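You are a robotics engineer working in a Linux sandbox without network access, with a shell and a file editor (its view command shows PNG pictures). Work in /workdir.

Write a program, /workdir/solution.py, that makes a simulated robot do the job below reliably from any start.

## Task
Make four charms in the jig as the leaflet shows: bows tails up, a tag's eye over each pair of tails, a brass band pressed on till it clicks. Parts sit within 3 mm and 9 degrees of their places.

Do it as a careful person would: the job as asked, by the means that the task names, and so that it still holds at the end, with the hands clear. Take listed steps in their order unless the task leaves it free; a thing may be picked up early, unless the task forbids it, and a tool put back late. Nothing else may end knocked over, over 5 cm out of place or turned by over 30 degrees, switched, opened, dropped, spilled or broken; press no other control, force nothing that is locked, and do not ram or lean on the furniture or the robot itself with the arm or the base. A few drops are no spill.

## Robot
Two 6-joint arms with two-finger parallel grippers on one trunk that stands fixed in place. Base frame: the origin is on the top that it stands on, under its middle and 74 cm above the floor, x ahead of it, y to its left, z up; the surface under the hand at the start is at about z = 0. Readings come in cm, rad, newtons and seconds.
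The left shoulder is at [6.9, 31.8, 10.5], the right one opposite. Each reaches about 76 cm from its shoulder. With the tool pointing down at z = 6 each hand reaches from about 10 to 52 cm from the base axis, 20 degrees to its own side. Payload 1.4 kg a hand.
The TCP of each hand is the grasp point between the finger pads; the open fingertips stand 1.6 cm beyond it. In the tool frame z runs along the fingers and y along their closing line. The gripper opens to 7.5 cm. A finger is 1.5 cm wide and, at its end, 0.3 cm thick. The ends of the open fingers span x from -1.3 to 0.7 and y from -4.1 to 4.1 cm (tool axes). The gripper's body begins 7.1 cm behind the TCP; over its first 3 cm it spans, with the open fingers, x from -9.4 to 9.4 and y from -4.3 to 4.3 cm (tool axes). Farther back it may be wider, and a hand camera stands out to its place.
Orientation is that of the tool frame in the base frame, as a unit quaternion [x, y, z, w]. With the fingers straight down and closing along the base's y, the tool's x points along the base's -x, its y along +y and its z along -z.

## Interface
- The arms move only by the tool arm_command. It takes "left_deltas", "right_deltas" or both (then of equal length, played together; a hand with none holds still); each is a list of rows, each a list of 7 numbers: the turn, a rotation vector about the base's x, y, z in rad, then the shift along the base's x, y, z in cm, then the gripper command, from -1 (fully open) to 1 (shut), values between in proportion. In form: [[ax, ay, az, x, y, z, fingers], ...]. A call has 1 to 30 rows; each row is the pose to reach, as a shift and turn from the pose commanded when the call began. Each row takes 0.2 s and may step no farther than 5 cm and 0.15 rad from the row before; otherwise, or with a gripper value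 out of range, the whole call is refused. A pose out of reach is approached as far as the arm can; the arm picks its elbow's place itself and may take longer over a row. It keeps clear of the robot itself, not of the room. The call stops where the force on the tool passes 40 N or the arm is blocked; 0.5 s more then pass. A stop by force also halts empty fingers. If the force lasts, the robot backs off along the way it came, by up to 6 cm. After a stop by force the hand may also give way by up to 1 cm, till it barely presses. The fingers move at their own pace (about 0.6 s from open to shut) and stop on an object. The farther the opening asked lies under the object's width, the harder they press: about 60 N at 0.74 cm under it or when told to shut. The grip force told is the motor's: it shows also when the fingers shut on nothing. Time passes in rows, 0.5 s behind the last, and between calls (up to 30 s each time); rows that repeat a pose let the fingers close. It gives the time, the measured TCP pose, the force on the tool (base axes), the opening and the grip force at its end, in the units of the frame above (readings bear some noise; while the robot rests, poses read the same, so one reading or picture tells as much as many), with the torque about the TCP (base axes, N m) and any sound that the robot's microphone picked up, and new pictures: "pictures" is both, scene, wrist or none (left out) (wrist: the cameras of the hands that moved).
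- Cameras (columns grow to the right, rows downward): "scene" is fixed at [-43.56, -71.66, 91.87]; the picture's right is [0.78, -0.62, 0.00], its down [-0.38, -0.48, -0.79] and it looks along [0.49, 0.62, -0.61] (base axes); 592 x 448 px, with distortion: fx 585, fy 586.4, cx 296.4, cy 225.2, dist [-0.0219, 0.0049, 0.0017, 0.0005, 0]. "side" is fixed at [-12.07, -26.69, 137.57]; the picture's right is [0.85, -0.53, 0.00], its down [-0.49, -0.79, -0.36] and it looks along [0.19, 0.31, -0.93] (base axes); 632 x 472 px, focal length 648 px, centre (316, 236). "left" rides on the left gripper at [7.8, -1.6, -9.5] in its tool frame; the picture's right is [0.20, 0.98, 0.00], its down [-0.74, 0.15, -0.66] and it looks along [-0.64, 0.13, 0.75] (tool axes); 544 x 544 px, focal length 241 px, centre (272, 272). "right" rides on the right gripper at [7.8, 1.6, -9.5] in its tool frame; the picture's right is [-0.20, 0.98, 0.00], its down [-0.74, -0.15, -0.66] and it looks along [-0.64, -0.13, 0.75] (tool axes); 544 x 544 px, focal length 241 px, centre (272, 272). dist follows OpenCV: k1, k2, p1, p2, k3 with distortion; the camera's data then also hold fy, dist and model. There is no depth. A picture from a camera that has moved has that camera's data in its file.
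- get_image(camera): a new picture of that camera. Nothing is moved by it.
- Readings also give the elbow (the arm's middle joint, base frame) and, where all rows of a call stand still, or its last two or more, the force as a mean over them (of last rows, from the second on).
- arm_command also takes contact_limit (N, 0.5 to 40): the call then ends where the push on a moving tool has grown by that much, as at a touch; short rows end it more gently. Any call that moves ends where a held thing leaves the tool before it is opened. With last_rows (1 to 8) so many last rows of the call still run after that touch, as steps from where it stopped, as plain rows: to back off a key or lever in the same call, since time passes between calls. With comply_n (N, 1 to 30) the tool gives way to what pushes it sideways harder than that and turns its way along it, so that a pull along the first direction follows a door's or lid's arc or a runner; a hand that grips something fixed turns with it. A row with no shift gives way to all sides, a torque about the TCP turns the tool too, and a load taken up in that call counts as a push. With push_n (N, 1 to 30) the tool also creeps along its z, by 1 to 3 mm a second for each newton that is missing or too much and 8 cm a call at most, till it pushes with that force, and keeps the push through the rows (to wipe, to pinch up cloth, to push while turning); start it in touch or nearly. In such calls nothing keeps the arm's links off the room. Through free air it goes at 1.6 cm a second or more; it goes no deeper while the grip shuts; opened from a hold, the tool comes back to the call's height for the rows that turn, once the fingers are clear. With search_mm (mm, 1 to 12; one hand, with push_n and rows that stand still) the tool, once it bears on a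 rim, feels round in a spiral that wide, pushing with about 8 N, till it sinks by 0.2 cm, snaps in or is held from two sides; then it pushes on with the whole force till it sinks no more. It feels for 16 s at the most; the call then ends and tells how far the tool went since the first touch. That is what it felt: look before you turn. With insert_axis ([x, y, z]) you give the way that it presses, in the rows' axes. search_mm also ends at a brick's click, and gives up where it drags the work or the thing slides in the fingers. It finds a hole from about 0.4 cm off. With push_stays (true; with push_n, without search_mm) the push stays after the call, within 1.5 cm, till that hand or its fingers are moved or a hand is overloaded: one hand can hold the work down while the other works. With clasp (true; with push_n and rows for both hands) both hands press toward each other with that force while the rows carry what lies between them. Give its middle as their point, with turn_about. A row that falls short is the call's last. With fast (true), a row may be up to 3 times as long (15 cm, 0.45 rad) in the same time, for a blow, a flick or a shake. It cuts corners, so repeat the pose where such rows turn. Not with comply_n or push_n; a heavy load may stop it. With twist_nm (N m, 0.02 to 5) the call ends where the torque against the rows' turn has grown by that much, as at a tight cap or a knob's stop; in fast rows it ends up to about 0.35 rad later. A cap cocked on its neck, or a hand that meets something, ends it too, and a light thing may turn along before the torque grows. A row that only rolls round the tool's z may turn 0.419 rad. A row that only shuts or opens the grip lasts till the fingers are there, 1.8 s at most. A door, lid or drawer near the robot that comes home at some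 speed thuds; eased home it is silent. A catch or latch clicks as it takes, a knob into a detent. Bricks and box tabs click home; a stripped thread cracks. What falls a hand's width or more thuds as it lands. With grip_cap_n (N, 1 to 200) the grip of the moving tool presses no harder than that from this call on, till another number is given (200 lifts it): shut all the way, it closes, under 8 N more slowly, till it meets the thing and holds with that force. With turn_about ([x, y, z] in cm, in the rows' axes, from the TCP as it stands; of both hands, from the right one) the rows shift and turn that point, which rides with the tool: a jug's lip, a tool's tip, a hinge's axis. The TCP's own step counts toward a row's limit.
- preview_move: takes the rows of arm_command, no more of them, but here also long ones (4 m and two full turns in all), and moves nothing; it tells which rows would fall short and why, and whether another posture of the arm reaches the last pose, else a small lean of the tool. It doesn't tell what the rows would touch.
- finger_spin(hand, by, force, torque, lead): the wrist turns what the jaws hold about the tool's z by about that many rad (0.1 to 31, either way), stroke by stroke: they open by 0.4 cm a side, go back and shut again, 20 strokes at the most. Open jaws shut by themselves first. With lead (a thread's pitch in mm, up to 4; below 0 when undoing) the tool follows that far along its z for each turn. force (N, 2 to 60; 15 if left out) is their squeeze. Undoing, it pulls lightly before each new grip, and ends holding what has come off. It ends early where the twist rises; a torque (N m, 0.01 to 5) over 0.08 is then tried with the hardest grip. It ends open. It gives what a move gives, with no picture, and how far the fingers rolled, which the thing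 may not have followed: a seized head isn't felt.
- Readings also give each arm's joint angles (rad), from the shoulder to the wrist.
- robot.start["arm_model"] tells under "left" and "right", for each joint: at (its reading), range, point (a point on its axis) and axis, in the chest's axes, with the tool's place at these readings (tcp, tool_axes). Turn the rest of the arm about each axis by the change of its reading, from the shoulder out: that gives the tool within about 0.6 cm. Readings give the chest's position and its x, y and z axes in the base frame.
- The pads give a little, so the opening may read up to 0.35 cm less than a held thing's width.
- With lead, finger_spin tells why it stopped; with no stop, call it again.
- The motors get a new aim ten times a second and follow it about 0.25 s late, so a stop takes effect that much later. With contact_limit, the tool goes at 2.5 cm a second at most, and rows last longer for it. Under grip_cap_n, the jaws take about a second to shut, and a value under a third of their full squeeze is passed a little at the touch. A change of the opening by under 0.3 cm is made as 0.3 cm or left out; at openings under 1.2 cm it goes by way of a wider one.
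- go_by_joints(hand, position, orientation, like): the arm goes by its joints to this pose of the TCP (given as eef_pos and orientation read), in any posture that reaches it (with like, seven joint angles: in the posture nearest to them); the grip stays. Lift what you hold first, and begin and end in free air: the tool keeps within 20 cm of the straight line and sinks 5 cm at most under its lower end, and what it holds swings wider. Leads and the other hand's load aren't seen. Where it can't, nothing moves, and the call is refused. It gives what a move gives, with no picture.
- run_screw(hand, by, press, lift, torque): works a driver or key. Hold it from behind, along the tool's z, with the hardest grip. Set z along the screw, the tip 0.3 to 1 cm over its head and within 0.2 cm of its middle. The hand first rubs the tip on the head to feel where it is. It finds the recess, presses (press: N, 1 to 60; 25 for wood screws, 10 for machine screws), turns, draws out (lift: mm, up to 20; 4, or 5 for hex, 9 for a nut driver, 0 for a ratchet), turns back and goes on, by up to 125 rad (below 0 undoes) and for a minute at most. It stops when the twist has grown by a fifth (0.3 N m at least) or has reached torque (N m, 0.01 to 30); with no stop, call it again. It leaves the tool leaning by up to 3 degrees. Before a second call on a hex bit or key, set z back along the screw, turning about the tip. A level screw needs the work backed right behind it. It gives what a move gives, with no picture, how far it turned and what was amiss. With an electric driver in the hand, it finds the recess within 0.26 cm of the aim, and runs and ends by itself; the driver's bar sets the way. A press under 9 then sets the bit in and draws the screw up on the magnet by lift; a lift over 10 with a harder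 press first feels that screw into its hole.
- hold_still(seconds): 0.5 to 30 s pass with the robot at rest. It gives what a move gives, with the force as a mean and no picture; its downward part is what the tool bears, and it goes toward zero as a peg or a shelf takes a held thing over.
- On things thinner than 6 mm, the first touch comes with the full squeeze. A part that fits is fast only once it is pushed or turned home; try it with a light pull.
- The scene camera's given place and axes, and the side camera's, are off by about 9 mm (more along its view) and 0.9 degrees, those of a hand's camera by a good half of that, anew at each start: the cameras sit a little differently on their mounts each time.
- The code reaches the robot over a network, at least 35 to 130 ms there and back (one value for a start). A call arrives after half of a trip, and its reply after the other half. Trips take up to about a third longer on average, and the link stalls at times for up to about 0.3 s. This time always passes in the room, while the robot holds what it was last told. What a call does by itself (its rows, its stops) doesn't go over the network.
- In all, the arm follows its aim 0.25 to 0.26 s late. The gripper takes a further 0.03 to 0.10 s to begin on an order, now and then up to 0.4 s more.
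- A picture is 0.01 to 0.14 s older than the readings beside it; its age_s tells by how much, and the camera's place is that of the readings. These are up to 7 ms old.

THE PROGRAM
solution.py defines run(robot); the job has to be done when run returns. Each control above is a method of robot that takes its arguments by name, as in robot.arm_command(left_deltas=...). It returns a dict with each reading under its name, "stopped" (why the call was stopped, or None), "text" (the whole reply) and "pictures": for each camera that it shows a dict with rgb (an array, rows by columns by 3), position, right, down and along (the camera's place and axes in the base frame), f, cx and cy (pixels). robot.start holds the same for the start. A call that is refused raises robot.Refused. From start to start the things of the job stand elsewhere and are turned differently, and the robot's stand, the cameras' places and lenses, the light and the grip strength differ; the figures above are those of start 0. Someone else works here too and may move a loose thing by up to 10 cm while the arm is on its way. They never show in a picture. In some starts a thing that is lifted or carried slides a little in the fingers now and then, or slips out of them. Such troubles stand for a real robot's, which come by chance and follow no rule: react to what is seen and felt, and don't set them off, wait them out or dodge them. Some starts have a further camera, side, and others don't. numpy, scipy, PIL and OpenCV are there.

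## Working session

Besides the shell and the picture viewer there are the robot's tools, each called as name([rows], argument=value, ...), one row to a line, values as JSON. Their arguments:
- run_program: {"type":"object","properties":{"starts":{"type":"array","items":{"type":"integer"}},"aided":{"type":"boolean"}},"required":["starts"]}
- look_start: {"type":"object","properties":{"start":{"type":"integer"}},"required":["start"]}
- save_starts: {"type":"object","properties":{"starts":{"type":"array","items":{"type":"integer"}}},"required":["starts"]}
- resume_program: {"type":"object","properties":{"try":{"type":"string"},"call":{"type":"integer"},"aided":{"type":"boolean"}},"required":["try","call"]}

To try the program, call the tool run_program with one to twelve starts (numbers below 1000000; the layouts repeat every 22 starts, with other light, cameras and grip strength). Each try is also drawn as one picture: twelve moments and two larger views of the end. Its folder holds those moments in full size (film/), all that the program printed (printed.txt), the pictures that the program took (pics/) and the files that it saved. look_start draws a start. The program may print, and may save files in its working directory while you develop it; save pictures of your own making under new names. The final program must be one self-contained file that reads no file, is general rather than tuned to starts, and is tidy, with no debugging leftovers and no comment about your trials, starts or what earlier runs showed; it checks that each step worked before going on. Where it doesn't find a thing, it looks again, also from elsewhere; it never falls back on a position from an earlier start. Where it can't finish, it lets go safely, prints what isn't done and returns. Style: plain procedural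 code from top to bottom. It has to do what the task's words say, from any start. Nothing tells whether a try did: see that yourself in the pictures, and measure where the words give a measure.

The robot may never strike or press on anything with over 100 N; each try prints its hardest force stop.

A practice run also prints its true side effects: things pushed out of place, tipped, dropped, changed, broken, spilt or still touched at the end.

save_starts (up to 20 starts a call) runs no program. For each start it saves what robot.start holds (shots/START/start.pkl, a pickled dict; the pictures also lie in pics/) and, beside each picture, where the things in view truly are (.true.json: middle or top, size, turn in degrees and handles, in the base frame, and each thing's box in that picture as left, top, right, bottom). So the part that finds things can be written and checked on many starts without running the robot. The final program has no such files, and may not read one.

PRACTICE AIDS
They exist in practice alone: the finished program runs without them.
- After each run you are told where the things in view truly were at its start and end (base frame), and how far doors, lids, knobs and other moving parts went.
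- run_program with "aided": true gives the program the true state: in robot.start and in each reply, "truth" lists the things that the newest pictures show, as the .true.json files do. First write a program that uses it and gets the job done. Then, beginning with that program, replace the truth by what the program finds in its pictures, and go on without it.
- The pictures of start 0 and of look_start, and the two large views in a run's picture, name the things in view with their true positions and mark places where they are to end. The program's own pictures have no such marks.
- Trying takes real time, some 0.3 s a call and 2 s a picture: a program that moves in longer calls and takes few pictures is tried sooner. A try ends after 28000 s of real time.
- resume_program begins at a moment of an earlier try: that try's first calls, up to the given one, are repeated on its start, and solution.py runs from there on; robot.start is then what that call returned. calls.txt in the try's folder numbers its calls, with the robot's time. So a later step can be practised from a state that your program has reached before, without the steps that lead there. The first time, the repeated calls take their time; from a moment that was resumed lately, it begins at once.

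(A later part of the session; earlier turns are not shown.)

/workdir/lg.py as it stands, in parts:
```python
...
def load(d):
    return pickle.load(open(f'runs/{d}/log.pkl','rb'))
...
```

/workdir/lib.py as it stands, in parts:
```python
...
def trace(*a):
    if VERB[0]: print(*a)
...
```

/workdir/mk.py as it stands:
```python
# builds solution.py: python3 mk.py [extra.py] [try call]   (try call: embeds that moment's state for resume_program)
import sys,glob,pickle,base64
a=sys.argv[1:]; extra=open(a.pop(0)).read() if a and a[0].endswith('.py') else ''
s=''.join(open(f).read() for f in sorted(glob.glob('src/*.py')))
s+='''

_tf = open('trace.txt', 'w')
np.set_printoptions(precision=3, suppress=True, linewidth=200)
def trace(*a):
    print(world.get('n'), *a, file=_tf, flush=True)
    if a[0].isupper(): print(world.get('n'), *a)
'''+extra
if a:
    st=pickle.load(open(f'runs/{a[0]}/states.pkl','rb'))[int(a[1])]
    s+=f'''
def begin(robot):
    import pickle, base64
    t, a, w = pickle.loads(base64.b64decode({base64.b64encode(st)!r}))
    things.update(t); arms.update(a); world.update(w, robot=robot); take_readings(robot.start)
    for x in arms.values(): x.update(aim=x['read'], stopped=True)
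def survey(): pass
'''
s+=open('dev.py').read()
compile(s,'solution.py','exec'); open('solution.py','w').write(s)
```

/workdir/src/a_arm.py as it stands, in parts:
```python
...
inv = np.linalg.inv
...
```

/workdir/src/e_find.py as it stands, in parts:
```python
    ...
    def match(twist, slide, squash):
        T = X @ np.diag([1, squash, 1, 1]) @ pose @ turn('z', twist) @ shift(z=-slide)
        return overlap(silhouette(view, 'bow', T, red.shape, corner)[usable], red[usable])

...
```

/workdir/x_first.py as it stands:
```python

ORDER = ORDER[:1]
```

```bash
cd /workdir && cat src/a_arm.py
```

```text
"""Makes four bow charms in the jig: bow, tag, brass band, in the leaflet's order.

Lengths are in cm and angles in rad; a pose is a 4 x 4 matrix. The hand cameras
match the edges of known shapes, and one Kalman filter turns these matches into
the places of the things and the errors of the arms' joints.
"""
import cv2
import numpy as np
from scipy.spatial.transform import Rotation

HANDS = ('left', 'right')
SIDE = {'left': 1, 'right': -1}
DEG = np.pi / 180
EYE = np.eye(4)
inv = np.linalg.inv
norm = np.linalg.norm

world = {}      # the robot, its last reply and the filter's covariance
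arms = {}       # per hand: readings, command, joint errors, camera mount
things = {}     # per thing: kind, pose, and the hand that holds it, if any


# ---------------------------------------------------------------- poses

def shift(x=0.0, y=0.0, z=0.0):
    T = np.eye(4)
    T[:3, 3] = x, y, z
    return T


def turn(axis, angle):
    i, j = {'x': (1, 2), 'y': (2, 0), 'z': (0, 1)}[axis]
    T = np.eye(4)
    T[i, i] = T[j, j] = np.cos(angle)
    T[j, i] = np.sin(angle)
    T[i, j] = -T[j, i]
    return T


def to_pose(v):
    """The pose with rotation vector v[:3] and position v[3:]."""
    T = shift(*v[3:])
    T[:3, :3] = cv2.Rodrigues(np.array(v[:3], float))[0]
    return T


def to_vector(T):
    return np.r_[Rotation.from_matrix(T[:3, :3]).as_rotvec(), T[:3, 3]]


def apply(T, points):
    return np.asarray(points, float) @ T[:3, :3].T + T[:3, 3]


def apart(a, b):
    return norm((a - b)[:2, 3])


def yaw_of(T):
    return np.arctan2(-T[0, 1], T[1, 1])


def downward(yaw=0.0, lean=0.0):
    """Fingers down; at yaw 0 the camera is on the robot's side, and lean > 0 lowers it."""
    return turn('z', yaw) @ turn('y', np.pi - lean)


# ---------------------------------------------------------------- arms

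UPPER, FORE, BEND, DROP = 26.41, 25.22, 0.2402, 7.4
WRIST = np.array([-4.4, 0, -16.63])
LIMITS = np.array([[-2.5, 2.5], [-1.536, 2.059], [0.035, 3.054],
                   [-1.536, 1.536], [0.035, 3.107], [-2.059, 2.059]])


def base_of(hand):
    return np.array([6.0, 30.0 * SIDE[hand], 10.5])


def links(hand, q):
    """The frames of the shoulder, the elbow, the forearm's end and the tool."""
    shoulder = shift(*base_of(hand)) @ turn('z', q[0]) @ shift(x=2)
    elbow = shoulder @ turn('y', q[1]) @ shift(z=UPPER)
    end = elbow @ turn('y', q[2] - BEND) @ shift(z=FORE)
    wrist = end @ turn('y', q[3] + BEND) @ shift(z=DROP)
    tool = wrist @ turn('x', q[4] - np.pi / 2) @ turn('z', q[5]) @ shift(*-WRIST)
    return shoulder, elbow, end, tool


def forward(hand, q):
    return links(hand, q)[3]


def joints(hand, T):
    """The joint angles for a tool pose; out of reach, those of the stretched arm."""
    w = apply(T, WRIST) - base_of(hand)
    swing = np.arctan2(w[1], w[0])
    M = turn('z', -swing) @ T
    pitch = np.arctan2(M[0, 2], M[2, 2]) % (2 * np.pi)
    r = np.hypot(w[0], w[1]) - 2 - DROP * np.sin(pitch)
    z = w[2] - DROP * np.cos(pitch)
    fold = np.arccos(np.clip((r * r + z * z - UPPER ** 2 - FORE ** 2) / (2 * UPPER * FORE), -1, 1))
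    lift = np.arctan2(r, z) - np.arctan2(FORE * np.sin(fold), UPPER + FORE * np.cos(fold))
    return np.array([swing, lift, fold + BEND, pitch - lift - fold - BEND,
                     np.arccos(np.clip(M[1, 2], -1, 1)), np.arctan2(M[1, 0], M[1, 1])])


def within_limits(hand, q, spare):
    """The nearest joint angles that keep the motors that far from their ends."""
    bias = arms[hand]['bias']
    return np.clip(q, LIMITS[:, 0] + bias + spare, LIMITS[:, 1] + bias - spare)


def spare_of(hand, q):
    """How far the joints are from their ends, and the elbow from being stretched."""
    read = q - arms[hand]['bias']
    return np.r_[read - LIMITS[:, 0], LIMITS[:, 1] - read, read[2] - BEND - 0.25]


def grip_for(gap):
    return float(np.clip(1 - gap / 3.76, -1, 1))


def gap_for(grip):
    return (1 - grip) * 3.76


def require(condition, trouble):
    if not condition:
        raise RuntimeError(trouble)


def take_readings(reply):
    world['reply'] = reply
    world['clicked'] = world.get('clicked') or 'snap' in str(reply.get('heard'))
    for hand in HANDS:
        read = shift(*reply[hand + '_eef_pos'])
        read[:3, :3] = Rotation.from_quat(reply[hand + '_orientation']).as_matrix()
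        arms[hand].update(read=read, q=joints(hand, read), gap=reply[hand + '_finger_gap'],
                          force=np.array(reply[hand + '_contact_force']))


def play(paths, may_stop=False, **options):
    """Sends each hand in paths through its list of poses, given in the motors' terms."""
    count = max(len(path) for path in paths.values())
    for first in range(0, count, 30):
        last = min(first + 30, count)
        rows = {}
        for hand, path in paths.items():
            arm = arms[hand]
            part = [path[min(k, len(path) - 1)] for k in range(first, last)]
            rows[hand + '_deltas'] = [[*map(float, to_vector(T @ inv(arm['aim']))[:3]),
                                       *map(float, (T - arm['aim'])[:3, 3]), arm['grip']] for T in part]
            arm['aim'] = part[-1]
        wanted = {k: v for k, v in options.items() if k != 'pictures' or last == count}
        reply = world['robot'].arm_command(**rows, **wanted)
        take_readings(reply)
        if reply['stopped'] or 'out of reach' in reply['text']:
            for arm in arms.values():
                arm.update(aim=arm['read'], stopped=True)
            require(may_stop, 'the arm was stopped')
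            break
    return reply


def renew_aim(hand):
    """Commands the present pose outright, as a stop leaves the command only roughly known."""
    reply = world['reply']
    arms[hand].update(aim=arms[hand]['read'], stopped=False)
    take_readings(world['robot'].go_by_joints(hand=hand, position=reply[hand + '_eef_pos'],
                                              orientation=reply[hand + '_orientation'],
                                              like=reply[hand + '_joint angles']))


def joint_path(hand, stops, pace=1.0):
    """Rows that take the arm through these joint angles, easing in and out."""
    q = [joints(hand, arms[hand]['aim']), *(within_limits(hand, stop, 0.01) - arms[hand]['bias'] for stop in stops)]
    q = np.vstack([np.linspace(a, b, 25) for a, b in zip(q, q[1:])])
    poses = [forward(hand, row) for row in q]
    steps = [to_vector(inv(a) @ b) for a, b in zip(poses, poses[1:])]
    way = np.cumsum([0] + [max(norm(s[:3]) / 0.145, norm(s[3:]) / 4.8, 1e-9) / pace for s in steps])
    count = int(np.ceil(way[-1])) + 1
    speed = np.minimum(1, np.minimum(np.arange(count) + 0.5, np.arange(count)[::-1] + 0.5))
    marks = np.cumsum(speed) / speed.sum() * way[-1]
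    return [forward(hand, [np.interp(m, way, column) for column in q.T]) for m in marks]


def line_path(hand, goal, step=2.0):
    """Rows that take the command straight to goal."""
    aim = arms[hand]['aim']
    v = to_vector(inv(aim) @ goal)
    count = int(np.ceil(max(norm(v[:3]) / 0.1, norm(v[3:]) / step, 1e-9)))
    return [aim @ to_pose(v * (k + 1) / count) for k in range(count)]


def polar(hand, swing, radius, height, lean=0.0):
    """The joint angles of a pose that faces away from the arm's base."""
    T = shift(*base_of(hand)[:2], height) @ turn('z', swing) @ shift(x=radius) @ downward(0, lean)
    return within_limits(hand, joints(hand, T), 0.06)
```

```bash
cd /workdir && python3 mk.py x_first.py && cat dev.py | head -70; grep -n "stopped\|renew_aim" src/*.py
```

```text
# ---- development recorder
import pickle as _pickle, time as _time, traceback as _tb, copy as _copy
_run = run
def _snap():
    return _pickle.dumps((things, arms, {k: v for k, v in world.items() if k not in ('robot', 'reply', 'view', 'views')}))
class _Rec:
    def __init__(s, robot):
        s._r = robot; s.start = robot.start; s.Refused = robot.Refused; s.log = []; s.states = []; s._put('start', {}, robot.start)
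    def _put(s, name, kw, r):
        d = dict(r)
        d['pictures'] = {k: {a: (cv2.imencode('.png', b[..., ::-1], [cv2.IMWRITE_PNG_COMPRESSION, 1])[1].tobytes() if a == 'rgb' else b) for a, b in p.items()} for k, p in (r.get('pictures') or {}).items()}
        s.log.append((name, kw, d))
    def __getattr__(s, name):
        f = getattr(s._r, name)
        def g(**kw):
            state = _snap(); r = f(**kw); s.states.append(state); s._put(name, kw, r); world['n'] = len(s.log) - 1; return r
        return g
def run(robot):
    rec = _Rec(robot); t0 = _time.time()
    try: _run(rec)
    except Exception: print(_tb.format_exc())
    try: rec.arm_command(left_deltas=[[0,0,0,0,0,0,arms['left']['grip']]], pictures='both')
    except Exception: pass
    rec.states.append(_snap())
    print('calls', len(rec.log), 'real', round(_time.time() - t0), 'cpu', round(_time.process_time()))
    _pickle.dump(rec.log, open('log.pkl', 'wb')); _pickle.dump(rec.states, open('states.pkl', 'wb'))
src/a_arm.py:158:        if reply['stopped'] or 'out of reach' in reply['text']:
src/a_arm.py:160:                arm.update(aim=arm['read'], stopped=True)
src/a_arm.py:161:            require(may_stop, 'the arm was stopped')
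src/a_arm.py:166:def renew_aim(hand):
src/a_arm.py:169:    arms[hand].update(aim=arms[hand]['read'], stopped=False)
src/c_see.py:334:    arms.update({hand: dict(grip=-1.0, bias=np.zeros(6), play=np.zeros(6), failed=[], stopped=False) for hand in HANDS})
src/d_plan.py:117:        if arm['stopped']:
src/d_plan.py:118:            renew_aim(hand)
src/f_job.py:269:    """Lowers the held part into its seat, unless it slips out; where it is stopped, tries again a little aside."""
src/f_job.py:325:        if world['clicked'] or world['reply']['stopped'] or arm['force'][2] > 34:
```

run_program(starts=[190], aided=true)

```text
start 190: the program ran to its end; ended at 53 s after 31 calls; force stops 0; side effects: none; picture: runs/040_start190/film.png
truly, at the start (base frame, cm): stiff-tailed bow middle [11.4, 51.9, 2.8], turned -108.0 degrees; blank tag middle [14.2, -5.1, 2.0], turned -20.0 degrees; stiff-tailed bow middle [9.2, 45.0, 2.8], turned -108.0 degrees; blank tag middle [12.7, -9.2, 2.0], turned -20.0 degrees; blank tag middle [11.2, -13.4, 2.0], turned -20.0 degrees; blank tag middle [9.7, -17.5, 2.0], turned -20.0 degrees; brass crimp band middle [15.7, -15.7, 1.3], turned 126.0 degrees; brass crimp band middle [32.6, 16.9, 0.5], turned -68.0 degrees; leaflet middle [49.0, 20.7, 13.3], turned -96.0 degrees; box of crimp bands middle [58.6, -24.0, 4.0], turned -96.0 degrees; tag rest middle [14.8, -12.3, 0.9], turned -110.0 degrees; bow holder middle [13.4, 47.5, 0.8], turned -108.0 degrees; red cord cone middle [58.6, 62.0, 8.4], turned -90.0 degrees
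truly, at the end (base frame, cm): stiff-tailed bow middle [11.4, 51.9, 2.8], turned -108.0 degrees; blank tag middle [14.2, -5.1, 2.0], turned -20.0 degrees; stiff-tailed bow middle [9.2, 45.0, 2.8], turned -108.0 degrees; blank tag middle [12.7, -9.2, 2.0], turned -20.0 degrees; stiff-tailed bow middle [17.5, 49.9, 2.8], turned -108.0 degrees; blank tag middle [11.2, -13.4, 2.0], turned -20.0 degrees; stiff-tailed bow middle [21.9, 29.9, 2.8], turned -89.0 degrees; blank tag middle [9.7, -17.5, 2.0], turned -20.0 degrees; brass crimp band middle [15.7, -15.7, 1.3], turned 126.0 degrees; bow holder middle [13.4, 47.5, 0.8], turned -108.0 degrees; tape measure middle [8.6, -82.2, 0.9], turned -90.0 degrees; dish middle [22.1, -81.0, 1.3], turned 0.0 degrees; tag rest middle [14.8, -12.3, 0.9], turned -110.0 degrees
calls 32 real 185 cpu 8
```

```bash
cd /workdir && cp old/solution_037_final.py solution.py && head -50 runs/039_start190/calls.txt | cut -c1-200; cat runs/039_start190/pics/031_left.json | cut -c1-900; echo; cat runs/040_start190/trace.txt | cut -c1-200 | head -50; cat runs/040_start190/calls.txt | head -40
```

```text
1 1.6 s arm_command
2 2.7 s arm_command
3 4.5 s arm_command
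4 6.4 s arm_command
5 8.8 s arm_command
6 10.6 s arm_command
7 18.8 s arm_command
8 20.8 s arm_command
9 21.9 s arm_command
10 23.5 s arm_command
11 25.1 s arm_command
12 26.3 s arm_command
13 30.7 s arm_command
14 31.8 s arm_command
15 32.8 s arm_command
16 33.5 s arm_command
17 35.4 s arm_command
18 36.8 s arm_command
19 37.8 s arm_command
20 39.8 s arm_command
21 41.0 s arm_command
22 41.9 s arm_command
23 42.9 s arm_command
24 43.7 s arm_command
25 44.9 s arm_command
26 46.0 s arm_command
27 47.0 s arm_command
28 50.1 s go_by_joints
29 51.5 s arm_command
30 53.2 s arm_command
31 54.0 s arm_command
32 54.8 s arm_command
33 56.0 s arm_command
34 57.3 s arm_command
35 58.5 s arm_command
36 60.6 s arm_command
37 61.4 s go_by_joints
38 65.4 s arm_command
39 66.6 s arm_command
40 68.6 s arm_command
41 69.8 s arm_command
42 72.0 s arm_command
43 73.1 s arm_command
44 75.1 s arm_command
45 76.3 s arm_command
46 77.5 s arm_command
47 81.5 s arm_command
48 82.7 s arm_command
49 84.7 s arm_command
50 85.9 s arm_command
{"position": [14.56, 26.19, 14.31], "right": [-0.4524, 0.8917, 0.0154], "down": [0.6705, 0.3286, 0.6652], "along": [0.5881, 0.3113, -0.7466], "f": 240.7, "cx": 272.0, "cy": 272.0, "age_s": 0.047}

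6 align jig 359 0.67 0.5 [ 0.011 -0.02   0.035  0.416 -0.159 -0.111] [0.005 0.008 0.003 0.028 0.024 0.056]
6 align jig 253 1.0 0.3 [ 0.018 -0.    -0.034 -0.273 -0.092 -0.123] [0.003 0.006 0.001 0.01  0.01  0.032]
6 align jig 261 0.95 0.9 [-0.023  0.021 -0.016  0.357 -1.027 -1.156] [0.004 0.009 0.002 0.048 0.126 0.097]
6 align jig 205 0.29 39.7 [-0.033 -0.033 -0.009  0.614 -2.007  0.635] [0.006 0.005 0.002 0.015 0.022 0.052]
6 align jig 377 0.06 1119.4 [-0.047 -0.373  0.038 14.552 -1.801  1.657] [0.004 0.007 0.002 0.03  0.027 0.047]
6 align jig 164 1.0 4.5 [-0.003  0.006 -0.002 -0.481 -0.147  0.316] [0.003 0.005 0.001 0.018 0.078 0.068]
6 align jig 0 0.0 25.9 [-0.007 -0.035 -0.015  2.474 -0.327 -0.475] [0.007 0.011 0.006 0.53  0.282 0.344]
6 fixture leaflet 0.83493876 [39.5 21.5]
6 align leaflet 49 1.0 0.2 [ 0.001 -0.002  0.003  0.397  0.342  0.043] [0.007 0.011 0.005 0.196 0.205 0.275]
6 align leaflet 0 0.0 0.0 [0. 0. 0. 0. 0. 0.] [0.007 0.011 0.011 0.759 0.458 0.398]
6 align leaflet 35 1.0 0.6 [-0.001  0.     0.    -0.253 -0.129  0.011] [0.006 0.007 0.005 0.107 0.152 0.128]
6 align leaflet 59 0.75 0.2 [-0.001  0.003  0.002 -0.24   0.005 -0.083] [0.004 0.007 0.002 0.076 0.298 0.125]
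6 align leaflet 24 1.0 0.2 [-0.002  0.002  0.    -0.097 -0.072 -0.184] [0.006 0.006 0.006 0.252 0.426 0.257]
6 align leaflet 54 1.0 1.2 [-0.004 -0.001 -0.002 -0.012 -0.383  0.034] [0.006 0.005 0.005 0.127 0.129 0.156]
6 align leaflet 0 0.0 0.0 [0. 0. 0. 0. 0. 0.] [0.007 0.011 0.007 0.544 0.34  0.411]
6 align leaflet 20 1.0 0.4 [ 0.005  0.003 -0.002 -0.066  0.094 -0.052] [0.005 0.004 0.006 0.154 0.479 0.136]
6 fixture holder 0.6017588 [16. -9.]
6 fixture rest 0.8284049 [ 15.5 -12.5]
6 align rest 0 0.0 0.0 [0. 0. 0. 0. 0. 0.] [0.007 0.01  0.061 1.113 1.053 0.281]
6 align rest 0 0.0 0.0 [0. 0. 0. 0. 0. 0.] [0.007 0.011 0.061 1.091 1.061 0.21 ]
6 align rest 0 0.0 0.0 [0. 0. 0. 0. 0. 0.] [0.007 0.01  0.061 1.105 1.037 0.28 ]
6 align rest 36 0.92 0.3 [-0.002  0.005 -0.018 -0.137 -0.079 -0.005] [0.008 0.006 0.002 0.014 0.123 0.185]
6 align rest 111 0.96 2.8 [-0.003  0.004 -0.018 -0.04  -0.2    0.259] [0.004 0.005 0.001 0.008 0.01  0.023]
6 align rest 58 1.0 1.6 [-0.003  0.004 -0.001 -0.295 -0.333  0.123] [0.004 0.004 0.003 0.097 0.129 0.165]
6 align rest 30 0.43 15.8 [-0.005  0.007 -0.026 -0.189  0.052  0.01 ] [0.006 0.007 0.001 0.025 0.312 0.175]
6 align rest 55 1.0 1.0 [ 0.002  0.002 -0.004 -0.256  0.074 -0.127] [0.005 0.004 0.004 0.145 0.11  0.165]
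6 parts brass [(array([ 16.4, -16. ,   0.8]), 1), (array([ 9.4, 17.7,  0. ]), 1), (array([19.8, -5.4,  0.8]), 4), (array([32.7, 16.9,  0. ]), 5)]
6 travel left [12.84  48.794 16.   ] 1
7 travel right [ 20.549 -44.549  15.902] 1
8 travel right [ 23.678 -47.678  20.   ] 1
9 travel right [ 13.037 -49.335  15.902] 1
10 travel left [20.142 44.142 16.   ] 1
11 travel left [23.678 47.678 20.   ] 1
12 align leaflet 49 1.0 0.5 [ 0.002 -0.005  0.002  0.187  0.123  0.12 ] [0.004 0.005 0.003 0.105 0.098 0.146]
12 align leaflet 0 0.0 0.0 [0. 0. 0. 0. 0. 0.] [0.006 0.01  0.007 0.517 0.339 0.386]
12 align leaflet 34 1.0 0.3 [-0.     0.003  0.    -0.117 -0.011 -0.081] [0.004 0.005 0.004 0.114 0.177 0.136]
12 align leaflet 60 0.75 0.1 [-0.     0.001  0.001 -0.049  0.    -0.031] [0.003 0.006 0.002 0.059 0.217 0.096]
12 align leaflet 25 1.0 0.3 [-0.002  0.002 -0.    -0.088 -0.063 -0.177] [0.005 0.005 0.005 0.218 0.348 0.221]
12 align leaflet 54 1.0 0.6 [-0.004 -0.003 -0.001  0.098 -0.195  0.083] [0.004 0.004 0.003 0.112 0.101 0.137]
12 align leaflet 0 0.0 0.0 [0. 0. 0. 0. 0. 0.] [0.006 0.01  0.006 0.492 0.28  0.381]
12 align leaflet 20 1.0 0.2 [ 0.003  0.    -0.001  0.001  0.049  0.013] [0.005 0.004 0.005 0.135 0.349 0.118]
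12 align leaflet 0 0.0 0.0 [0. 0. 0. 0. 0. 0.] [0.008 0.008 0.006 0.579 0.393 0.477]
12 align leaflet 0 0.0 0.0 [0. 0. 0. 0. 0. 0.] [0.008 0.008 0.006 0.597 0.418 0.462]
12 align leaflet 28 1.0 0.5 [ 0.004  0.001  0.    -0.052  0.036 -0.082] [0.004 0.004 0.004 0.13  0.044 0.129]
12 align leaflet 26 1.0 1.1 [ 0.005 -0.004 -0.001  0.157  0.053  0.064] [0.004 0.004 0.004 0.119 0.032 0.125]
12 fixture holder 0.91714936 [13.  47.5]
12 align holder 0 0.0 0.0 [0. 0. 0. 0. 0. 0.] [0.006 0.009 0.06  1.07  1.033 0.159]
12 align holder 0 0.0 0.0 [0. 0. 0. 0. 0. 0.] [0.006 0.01  0.06  1.154 1.078 0.465]
12 align holder 64 1.0 3.8 [ 0.001 -0.015  0.017  0.117 -0.116  0.005] [0.004 0.006 0.002 0.017 0.041 0.087]
12 align holder 0 0.0 0.0 [0. 0. 0. 0. 0. 0.] [0.008 0.008 0.009 0.51  0.396 0.501]
1 1.6 s arm_command
2 2.8 s arm_command
3 4.6 s arm_command
4 6.5 s arm_command
5 8.9 s arm_command
6 10.8 s arm_command
7 18.6 s arm_command
8 20.6 s arm_command
9 21.8 s arm_command
10 23.4 s arm_command
11 24.9 s arm_command
12 26.1 s arm_command
13 30.4 s arm_command
14 31.4 s arm_command
15 32.4 s arm_command
16 33.2 s arm_command
17 35.2 s arm_command
18 36.6 s arm_command
19 38.2 s arm_command
20 40.3 s arm_command
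21 41.5 s arm_command
22 42.4 s arm_command
23 43.2 s arm_command
24 44.2 s arm_command
25 45.2 s arm_command
26 46.0 s arm_command
27 47.2 s arm_command
28 48.6 s arm_command
29 49.8 s arm_command
30 52.1 s arm_command
31 52.8 s arm_command
```

```bash
cd /workdir && python3 - <<'E'
import json,glob,numpy as np
for f in sorted(glob.glob('runs/039_start190/pics/0[0-5]*_left.json')):
    j=json.load(open(f))
    R=np.array([j['right'],j['down'],j['along']]).T
    Rc=np.array([[0.20,0.98,0],[-0.74,0.15,-0.66],[-0.64,0.13,0.75]]).T
    Rt=R@np.linalg.inv(Rc); p=np.array(j['position'])-Rt@[7.8,-1.6,-9.5]
    print(f[-14:-5],np.round(p,2),np.round(Rt[:,2],2),np.round(Rt[:,0],2))
E
grep -v align runs/040_start190/trace.txt | tail -32 | cut -c1-170; sed -n 100,140p src/d_plan.py
```

```text
/000_left [39.6  29.75 11.96] [-0.01 -0.   -1.  ] [-1.   -0.01  0.02]
/002_left [30.77 29.91 19.84] [ 0.27 -0.   -0.97] [-0.97  0.   -0.26]
/003_left [26.18 30.11 16.29] [ 0.02  0.   -1.  ] [-1.   -0.   -0.01]
/006_left [26.33 15.87 19.87] [ 0.22 -0.15 -0.96] [-0.79  0.55 -0.26]
/007_left [14.32 11.91 15.92] [ 0.01 -0.01 -1.  ] [-0.43  0.91 -0.  ]
/013_left [19.97 44.26 15.88] [-0.    0.02 -1.  ] [-0.71 -0.71 -0.  ]
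/015_left [23.58 47.66 19.57] [ 0.18  0.2  -0.96] [-0.69 -0.68 -0.26]
/016_left [14.97 43.33 10.69] [-0.    0.01 -1.  ] [-1.    0.04  0.01]
/018_left [14.96 43.1   8.66] [-0.01  0.03 -1.  ] [-1.    0.05  0.02]
/019_left [15.22 43.12  6.44] [-0.01  0.03 -1.  ] [-1.    0.04  0.02]
/020_left [15.08 43.11  4.66] [-0.02  0.02 -1.  ] [-1.    0.04  0.02]
/021_left [14.98 43.1   4.59] [-0.02  0.02 -1.  ] [-1.    0.04  0.03]
/022_left [14.91 43.07  6.78] [-0.02  0.02 -1.  ] [-1.    0.04  0.03]
/024_left [14.97 43.03 10.75] [-0.02  0.03 -1.  ] [-1.    0.05  0.03]
/025_left [21.9  30.14 10.74] [ 0.    0.02 -1.  ] [-0.97 -0.26 -0.  ]
/026_left [21.73 29.91  6.57] [-0.    0.02 -1.  ] [-0.97 -0.26  0.  ]
/027_left [21.68 29.98  5.48] [-0.    0.02 -1.  ] [-0.97 -0.26  0.01]
/029_left [21.75 30.06  4.94] [-0.    0.02 -1.  ] [-0.97 -0.26  0.  ]
/030_left [21.78 30.05  4.95] [ 0.    0.02 -1.  ] [-0.97 -0.27  0.  ]
/031_left [21.73 30.01  4.85] [ 0.01  0.02 -1.  ] [-0.97 -0.27 -0.  ]
/032_left [21.77 30.02  6.99] [ 0.    0.02 -1.  ] [-0.97 -0.27  0.  ]
/033_left [21.64 30.02 10.52] [ 0.01  0.02 -1.  ] [-0.97 -0.27 -0.  ]
/036_left [29.56 30.04 10.6 ] [-0.    0.02 -1.  ] [-0.97 -0.26  0.01]
/037_left [29.75 30.12  4.88] [ 0.    0.02 -1.  ] [-0.97 -0.25  0.  ]
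/039_left [29.77 30.09  4.7 ] [ 0.01  0.02 -1.  ] [-0.97 -0.25 -0.01]
/040_left [29.73 30.1   4.47] [ 0.01  0.03 -1.  ] [-0.97 -0.25 -0.01]
/041_left [29.44 30.05  3.17] [-0.01  0.02 -1.  ] [-0.97 -0.25  0.01]
/042_left [29.41 30.04  5.15] [-0.02  0.02 -1.  ] [-0.97 -0.26  0.02]
/043_left [29.55 30.18 10.36] [-0.01  0.02 -1.  ] [-0.97 -0.25  0.01]
/059_left [17.38 13.83 16.03] [ 0.02  0.01 -1.  ] [-0.57  0.82  0.  ]
6 fixture leaflet 0.83493876 [39.5 21.5]
6 fixture holder 0.6017588 [16. -9.]
6 fixture rest 0.8284049 [ 15.5 -12.5]
6 parts brass [(array([ 16.4, -16. ,   0.8]), 1), (array([ 9.4, 17.7,  0. ]), 1), (array([19.8, -5.4,  0.8]), 4), (array([32.7, 16.9,  0. ]), 5)]
6 travel left [12.84  48.794 16.   ] 1
7 travel right [ 20.549 -44.549  15.902] 1
8 travel right [ 23.678 -47.678  20.   ] 1
9 travel right [ 13.037 -49.335  15.902] 1
10 travel left [20.142 44.142 16.   ] 1
11 travel left [23.678 47.678 20.   ] 1
12 fixture holder 0.91714936 [13.  47.5]
12 parts brass [(array([ 16.4, -16. ,   0.8]), 1), (array([ 9.4, 17.8,  0. ]), 1), (array([19.8, -5.4,  0.8]), 4), (array([32.6, 17. ,  0. ]), 5)]
12 plan bow 12 0 left 0.5770468557292556 [ 0.  0. -1.] [21.944 29.908  0.802]
12 travel left [15.018 43.152 10.5  ] 1
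14 miss [-0.085 -0.078  0.029] [0.2 0.7 1.6] ['jig', 'holder', 'bow 12']
15 miss [ 0.072 -0.084 -0.095] [-0.7  0.4  0.9] ['jig', 'holder', 'bow 12']
16 miss [-0.03  -0.072 -0.093] [ 0.1 -0.2  2.2] ['jig', 'holder', 'bow 12']
17 closed bow 12 0.21 [ 0.003 -0.001  0.002 -0.074 -0.053 -0.167]
19 travel left [22.04  29.814 10.5  ] 2
21 miss [ 0.125 -0.024  0.109] [ 2.2 -0.1  2.8] ['jig', 'holder']
21 twist 0.84 -2.0382569292123076 0.0 15.126715114234152
21 firm -2.0382569292123076 1.1102230246251565e-16
22 miss [-0.099 -0.031 -0.065] [1.2 0.  1.9] ['jig', 'holder']
23 miss [ 0.005 -0.021 -0.108] [-1.   0.5 -1.6] ['jig', 'holder']
24 down bow 12 0.6 [-0.026 -0.017  0.141] [2.2 0.  1. ]
25 down bow 12 0.3 [-0.043 -0.007 -0.04 ] [-0.4  0.1  0.8]
26 down bow 12 0 [-0.039 -0.012  0.049] [ 0.9 -0.7  2.6]
29 result bow 12 True True [0.004 0.002 0.    0.035 0.009 0.004]
29 colour bow 8 1.0
29 travel left [12.84  48.794 16.   ] 1
    ways = [(0, 1)] + [(0, i, 1) for i in vias] + [(0, i, j, 1) for i in vias for j in vias if i != j]
    ways.sort(key=lambda way: sum(0.3 + norm(stops[i] - stops[j]) for i, j in zip(way, way[1:])))
    for way in ways[:250]:
        if free(*way[-2:]) and all(free(i, j) for i, j in zip(way, way[1:])):
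            return [stops[i] for i in way[1:]]
    return None


def travel(hand, goal, **options):
    """Takes the tool through free air to a pose, or gives False; fingers with no room to open wait till later."""
    arm, grip = arms[hand], arms[hand]['grip']
    if grip < grip_for(arm['gap'] + 0.5) and clearance(hand, posture(hand), gap_for(grip)) < 0.3:
        trace('NARROW', hand, arm['gap'], gap_for(grip))
        arm['grip'] = grip_for(arm['gap'])
    stops = route(hand, joints(hand, goal))
    trace('travel', hand, goal[:3, 3], stops and len(stops))
    if stops:
        if arm['stopped']:
            renew_aim(hand)
        play({hand: joint_path(hand, stops, 0.8 if held_by(hand) else 1.0)}, **options)
    arm['grip'] = grip
    return bool(stops)


def parking(hand):
    """The joint angles of the arm drawn in and turned as far from the other one as the room allows."""
    far_off = polar(other(hand), -SIDE[hand] * np.pi / 2, 20, 16)
    choices = [polar(hand, swing * DEG * SIDE[hand], 20, 16) for swing in (70, 55, 40, 25, 10, 0)]
    return next((q for q in choices if clearance(hand, q, 7.5, (), far_off) > 1.5), choices[-1])


def park(hand):
    q = within_limits(hand, arms[hand]['parking'], 0.06)
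    require(norm(q - posture(hand)) < 0.06 or travel(hand, forward(hand, q)), 'the idle arm has no way back')


# ---------------------------------------------------------------- grasps
# A hold is the tool's pose in a part's frame. A way to move a part is its cost, the hold
# by which it is taken and the hold by which it is put down; these differ if it has to be stood up.

TIP_HEIGHT = {'bow': 2.15, 'tag': -0.3, 'band': 0.4}    # of the fingertips over the part's underside
```

```bash
cd /workdir && python3 - <<'E'
import glob,cv2,numpy as np
ims=[]
for d,ks in (('039_start190',[21,22,26,27,29,30,31,32,33,36,37,39,40,41,42]),('040_start190',[26,27,29,30,31])):
  for k in ks:
    for f in glob.glob(f'runs/{d}/pics/{k:03d}_left.png'):
        im=cv2.imread(f)[180:290,215:335]; im=cv2.resize((255*(im/255)**.7).astype(np.uint8),(300,275),interpolation=cv2.INTER_CUBIC)
        cv2.putText(im,d[:3]+' '+f.split('/')[-1][:3],(5,22),0,.6,(255,255,255),2); ims.append(im)
while len(ims)%5: ims.append(ims[0]*0)
cv2.imwrite('v/a.png',np.vstack([np.hstack(ims[i:i+5]) for i in range(0,len(ims),5)]))
E
```

```text
(no output)
```

View /workdir/v/a.png

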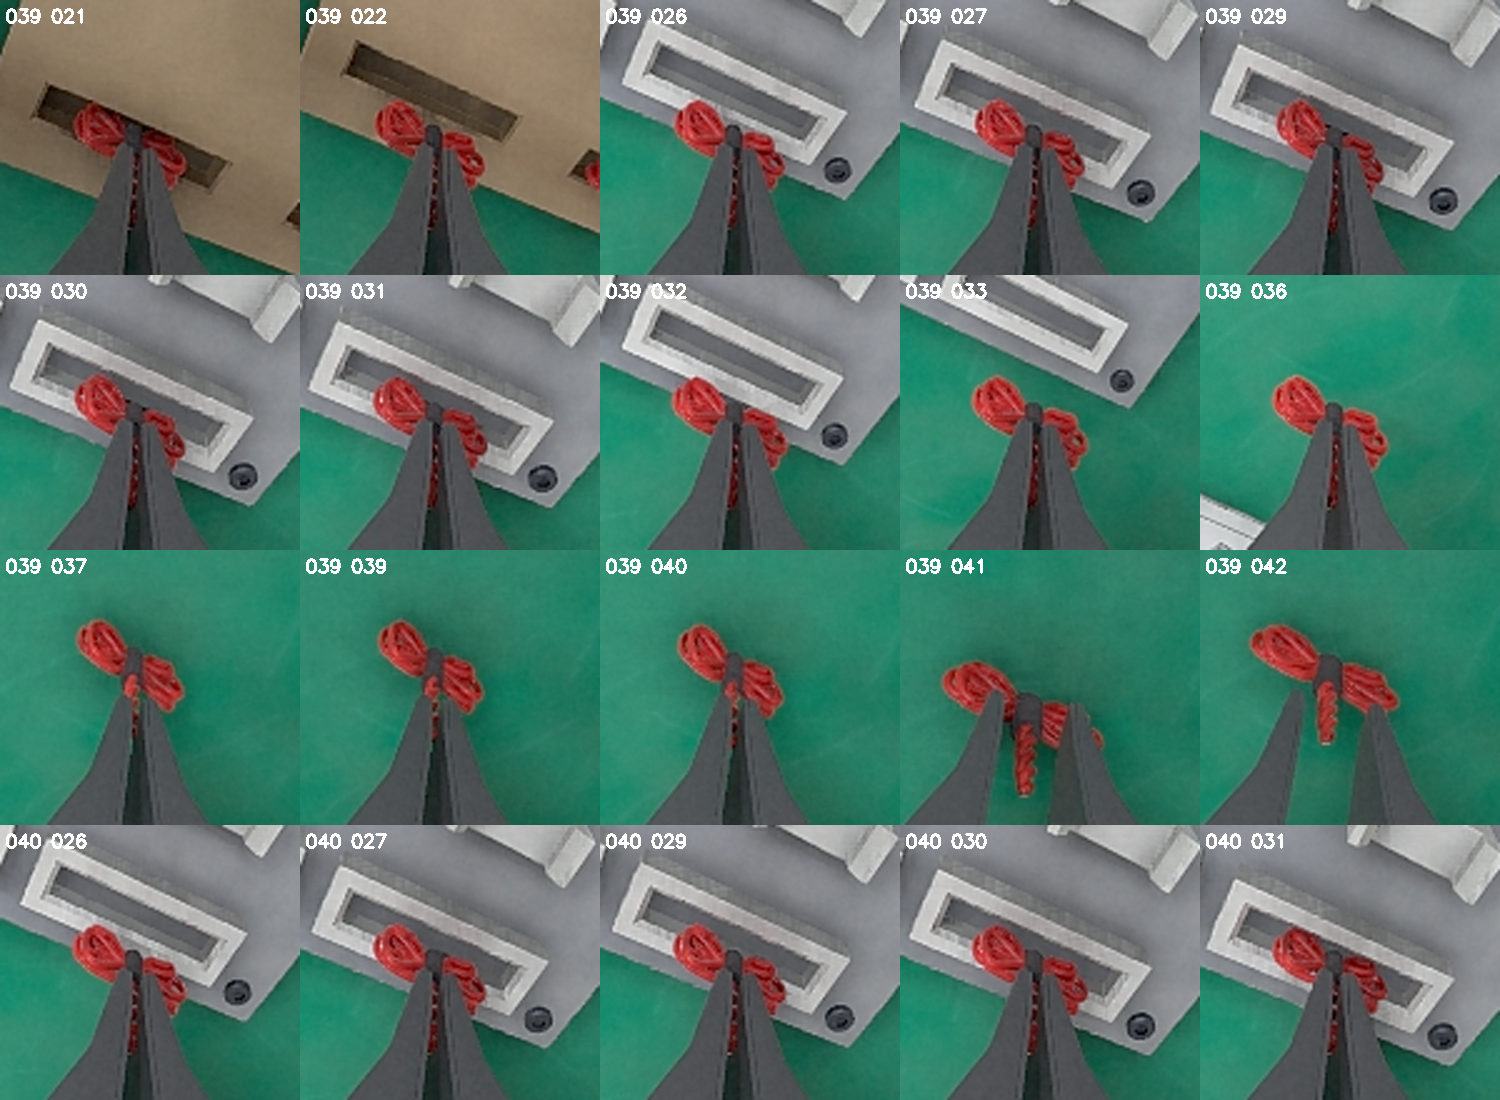

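```bash
cd /workdir && python3 - <<'E'
import glob,re,numpy as np,collections
rows=collections.defaultdict(list)
for f in sorted(glob.glob('runs/0[1-4]*/trace.txt')):
    L=[l for l in open(f) if ' down ' in l or 'BLOCKED' in l or 'TROUBLE' in l]
    for i,l in enumerate(L):
        m=re.match(r'(\d+) down (\w+) \d+ ([\d.]+) \[(.*?)\] \[(.*?)\]',l)
        if m:
            s=np.array(m[4].split(),float); F=np.array(m[5].split(),float)
            nxt=[x for x in L[i+1:i+5]]
            # outcome of this descent
            out='ok'
            h=float(m[3])
            for x in nxt:
                if 'BLOCKED' in x or 'TROUBLE' in x: out='blk'; break
                mm=re.match(r'(\d+) down (\w+) \d+ ([\d.]+)',x)
                if float(mm[3])>=h: break
                h=float(mm[3])
            rows[m[2],float(m[3]),out].append((F[2],s[2],f[5:17],m[1]))
for k in sorted(rows):
    F=np.array([r[0] for r in rows[k]]); s=np.array([r[1] for r in rows[k]])
    print(k,len(F),'F',np.round(np.percentile(F,[5,50,90,99,100]),1),'short',np.round(np.percentile(s,[5,50,90,99,100]),2))
for k in sorted(rows):
    if k[0]=='bow':
        print(k,[r for r in sorted(rows[k])[::-1][:8]])
E
```

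```text
('band', 0.3, 'blk') 13 F [0.2 1.1 1.9 2.  2. ] short [-0.11 -0.04  0.05  0.17  0.19]
('band', 0.3, 'ok') 387 F [-0.3  1.   2.8  4.5  5.6] short [-0.13 -0.03  0.06  0.27  0.3 ]
('band', 1.1, 'blk') 23 F [ 0.3  1.6  9.6 10.8 10.9] short [-0.11  0.03  0.76  0.88  0.92]
('band', 1.1, 'ok') 387 F [-0.7  0.8  1.7  2.5  2.7] short [-0.2  -0.04  0.04  0.14  0.15]
('band', 1.6, 'blk') 26 F [-0.3  2.4  5.   5.4  5.4] short [-0.01  0.17  0.53  0.68  0.69]
('band', 1.6, 'ok') 387 F [-0.4  0.8  1.6  2.6  6. ] short [-0.14  0.03  0.14  0.28  0.38]
('bow', 0.0, 'blk') 104 F [ 0.9  3.8  9.9 14.9 15.5] short [-0.    0.31  0.77  0.83  0.83]
('bow', 0.0, 'ok') 429 F [0.  2.  3.7 5.2 8.1] short [-0.01  0.07  0.12  0.2   0.45]
('bow', 0.3, 'blk') 161 F [ 0.4  4.3 10.  12.4 13. ] short [-0.1   0.43  0.68  0.79  0.84]
('bow', 0.3, 'ok') 429 F [-0.5  0.9  2.   5.4  8.4] short [-0.17 -0.04  0.1   0.47  0.53]
('bow', 0.6, 'blk') 170 F [-0.1  2.4  6.2  8.2 11.8] short [-0.03  0.23  0.45  0.61  0.78]
('bow', 0.6, 'ok') 429 F [-0.3  1.2  2.5  3.9  6.1] short [-0.1   0.1   0.21  0.36  0.49]
('tag', 0.0, 'blk') 54 F [ 0.3  3.4  8.1 10.7 12. ] short [-0.06  0.28  0.74  0.82  0.84]
('tag', 0.0, 'ok') 427 F [-0.3  1.3  3.1  6.3 30.4] short [-0.09 -0.01  0.1   0.41  0.53]
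('tag', 0.4, 'blk') 63 F [ 0.1  2.8  7.1 13.4 15.2] short [-0.11  0.08  0.86  1.02  1.03]
('tag', 0.4, 'ok') 415 F [-0.6  0.8  1.6  2.5  4.3] short [-0.16 -0.05  0.03  0.14  0.38]
('tag', 0.7, 'blk') 8 F [-0.3  2.4  4.   4.2  4.2] short [0.05 0.09 1.77 5.03 5.39]
('tag', 0.7, 'ok') 13 F [-0.8  1.9  5.8 27.2 30.1] short [-1.33 -0.02  0.16  0.27  0.28]
('tag', 1.0, 'blk') 82 F [-0.2  1.3  4.9  7.   7.4] short [-0.14  0.02  0.66  0.97  1.  ]
('tag', 1.0, 'ok') 415 F [-0.5  0.9  1.7  2.6  3.1] short [-0.17 -0.04  0.05  0.19  0.27]
('tag', 1.4, 'blk') 8 F [-2.2  1.2  2.2  2.3  2.3] short [-0.29  0.07  0.32  0.4   0.41]
('tag', 1.4, 'ok') 13 F [-0.7  0.9 23.2 35.6 36.6] short [-2.3  -0.    0.39  0.5   0.51]
('tag', 1.6, 'blk') 82 F [-0.6  0.9  3.1  4.2  5.9] short [-0.15  0.    0.43  0.51  0.55]
('tag', 1.6, 'ok') 415 F [-0.8  0.9  1.8  2.9  3.2] short [-0.16 -0.04  0.07  0.37  0.39]
('tag', 1.9, 'blk') 14 F [-2.4  1.6  4.4  4.9  4.9] short [-0.34  0.33  4.06 10.22 11.14]
('tag', 1.9, 'ok') 14 F [-0.1  1.1 15.5 26.  26.8] short [-3.77  0.22  0.31  0.35  0.36]
('tag', 1.95, 'blk') 35 F [-0.1  1.3  3.1  6.2  6.5] short [-0.12  0.11  0.22  0.32  0.36]
('tag', 1.95, 'ok') 462 F [-0.8  0.8  1.9  2.8  4. ] short [-0.13  0.04  0.14  0.25  0.34]
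('bow', 0.0, 'blk') [(np.float64(15.5), np.float64(0.803), '010_start9/t', '38'), (np.float64(15.0), np.float64(0.811), '010_start9/t', '28'), (np.float64(13.2), np.float64(0.764), '021_start1/t', '75'), (np.float64(12.9), np.float64(0.757), '021_start1/t', '83'), (np.float64(12.6), np.float64(0.768), '010_start13/', '105'), (np.float64(12.2), np.float64(0.832), '030_start136', '128'), (np.float64(11.1), np.float64(0.757), '021_start1/t', '58'), (np.float64(10.8), np.float64(0.827), '018_start64/', '40')]
('bow', 0.0, 'ok') [(np.float64(8.1), np.float64(0.082), '016_start55/', '136'), (np.float64(6.1), np.float64(0.07), '030_start143', '140'), (np.float64(5.6), np.float64(0.067), '010_start8/t', '119'), (np.float64(5.4), np.float64(0.068), '012_start10/', '66'), (np.float64(5.2), np.float64(0.119), '018_start76/', '25'), (np.float64(5.1), np.float64(0.063), '024_start118', '113'), (np.float64(5.0), np.float64(0.055), '030_start138', '104'), (np.float64(4.9), np.float64(0.321), '030_start144', '123')]
('bow', 0.3, 'blk') [(np.float64(13.0), np.float64(0.759), '023_start9/t', '70'), (np.float64(12.9), np.float64(0.763), '023_start9/t', '54'), (np.float64(12.1), np.float64(0.592), '010_start9/t', '121'), (np.float64(11.9), np.float64(0.74), '023_start9/t', '59'), (np.float64(11.6), np.float64(0.758), '023_start9/t', '64'), (np.float64(11.5), np.float64(0.758), '023_start9/t', '87'), (np.float64(11.2), np.float64(0.823), '021_start1/t', '113'), (np.float64(11.1), np.float64(0.744), '023_start9/t', '76')]
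('bow', 0.3, 'ok') [(np.float64(8.4), np.float64(0.495), '010_start1/t', '101'), (np.float64(8.3), np.float64(0.497), '019_start78/', '126'), (np.float64(6.6), np.float64(0.526), '024_start113', '113'), (np.float64(6.3), np.float64(0.45), '030_start143', '139'), (np.float64(5.6), np.float64(0.469), '018_start64/', '55'), (np.float64(4.9), np.float64(0.457), '010_start8/t', '118'), (np.float64(4.8), np.float64(0.381), '010_start9/t', '204'), (np.float64(4.6), np.float64(0.331), '011_start4/t', '88')]
('bow', 0.6, 'blk') [(np.float64(11.8), np.float64(0.777), '019_start89/', '162'), (np.float64(9.0), np.float64(0.532), '021_start1/t', '112'), (np.float64(7.8), np.float64(0.445), '023_start9/t', '58'), (np.float64(7.5), np.float64(0.472), '023_start9/t', '69'), (np.float64(7.3), np.float64(0.23), '025_start5/t', '357'), (np.float64(7.2), np.float64(0.377), '024_start114', '123'), (np.float64(7.2), np.float64(0.338), '027_start10/', '89'), (np.float64(7.1), np.float64(0.401), '018_start64/', '44')]
('bow', 0.6, 'ok') [(np.float64(6.1), np.float64(0.364), '018_start60/', '124'), (np.float64(6.1), np.float64(0.031), '019_start78/', '106'), (np.float64(4.8), np.float64(0.182), '018_start64/', '54'), (np.float64(4.8), np.float64(0.141), '019_start90/', '38'), (np.float64(4.0), np.float64(0.266), '036_start141', '90'), (np.float64(3.8), np.float64(0.17), '011_start5/t', '157'), (np.float64(3.8), np.float64(0.109), '019_start89/', '227'), (np.float64(3.7), np.float64(0.188), '016_start55/', '134')]
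```

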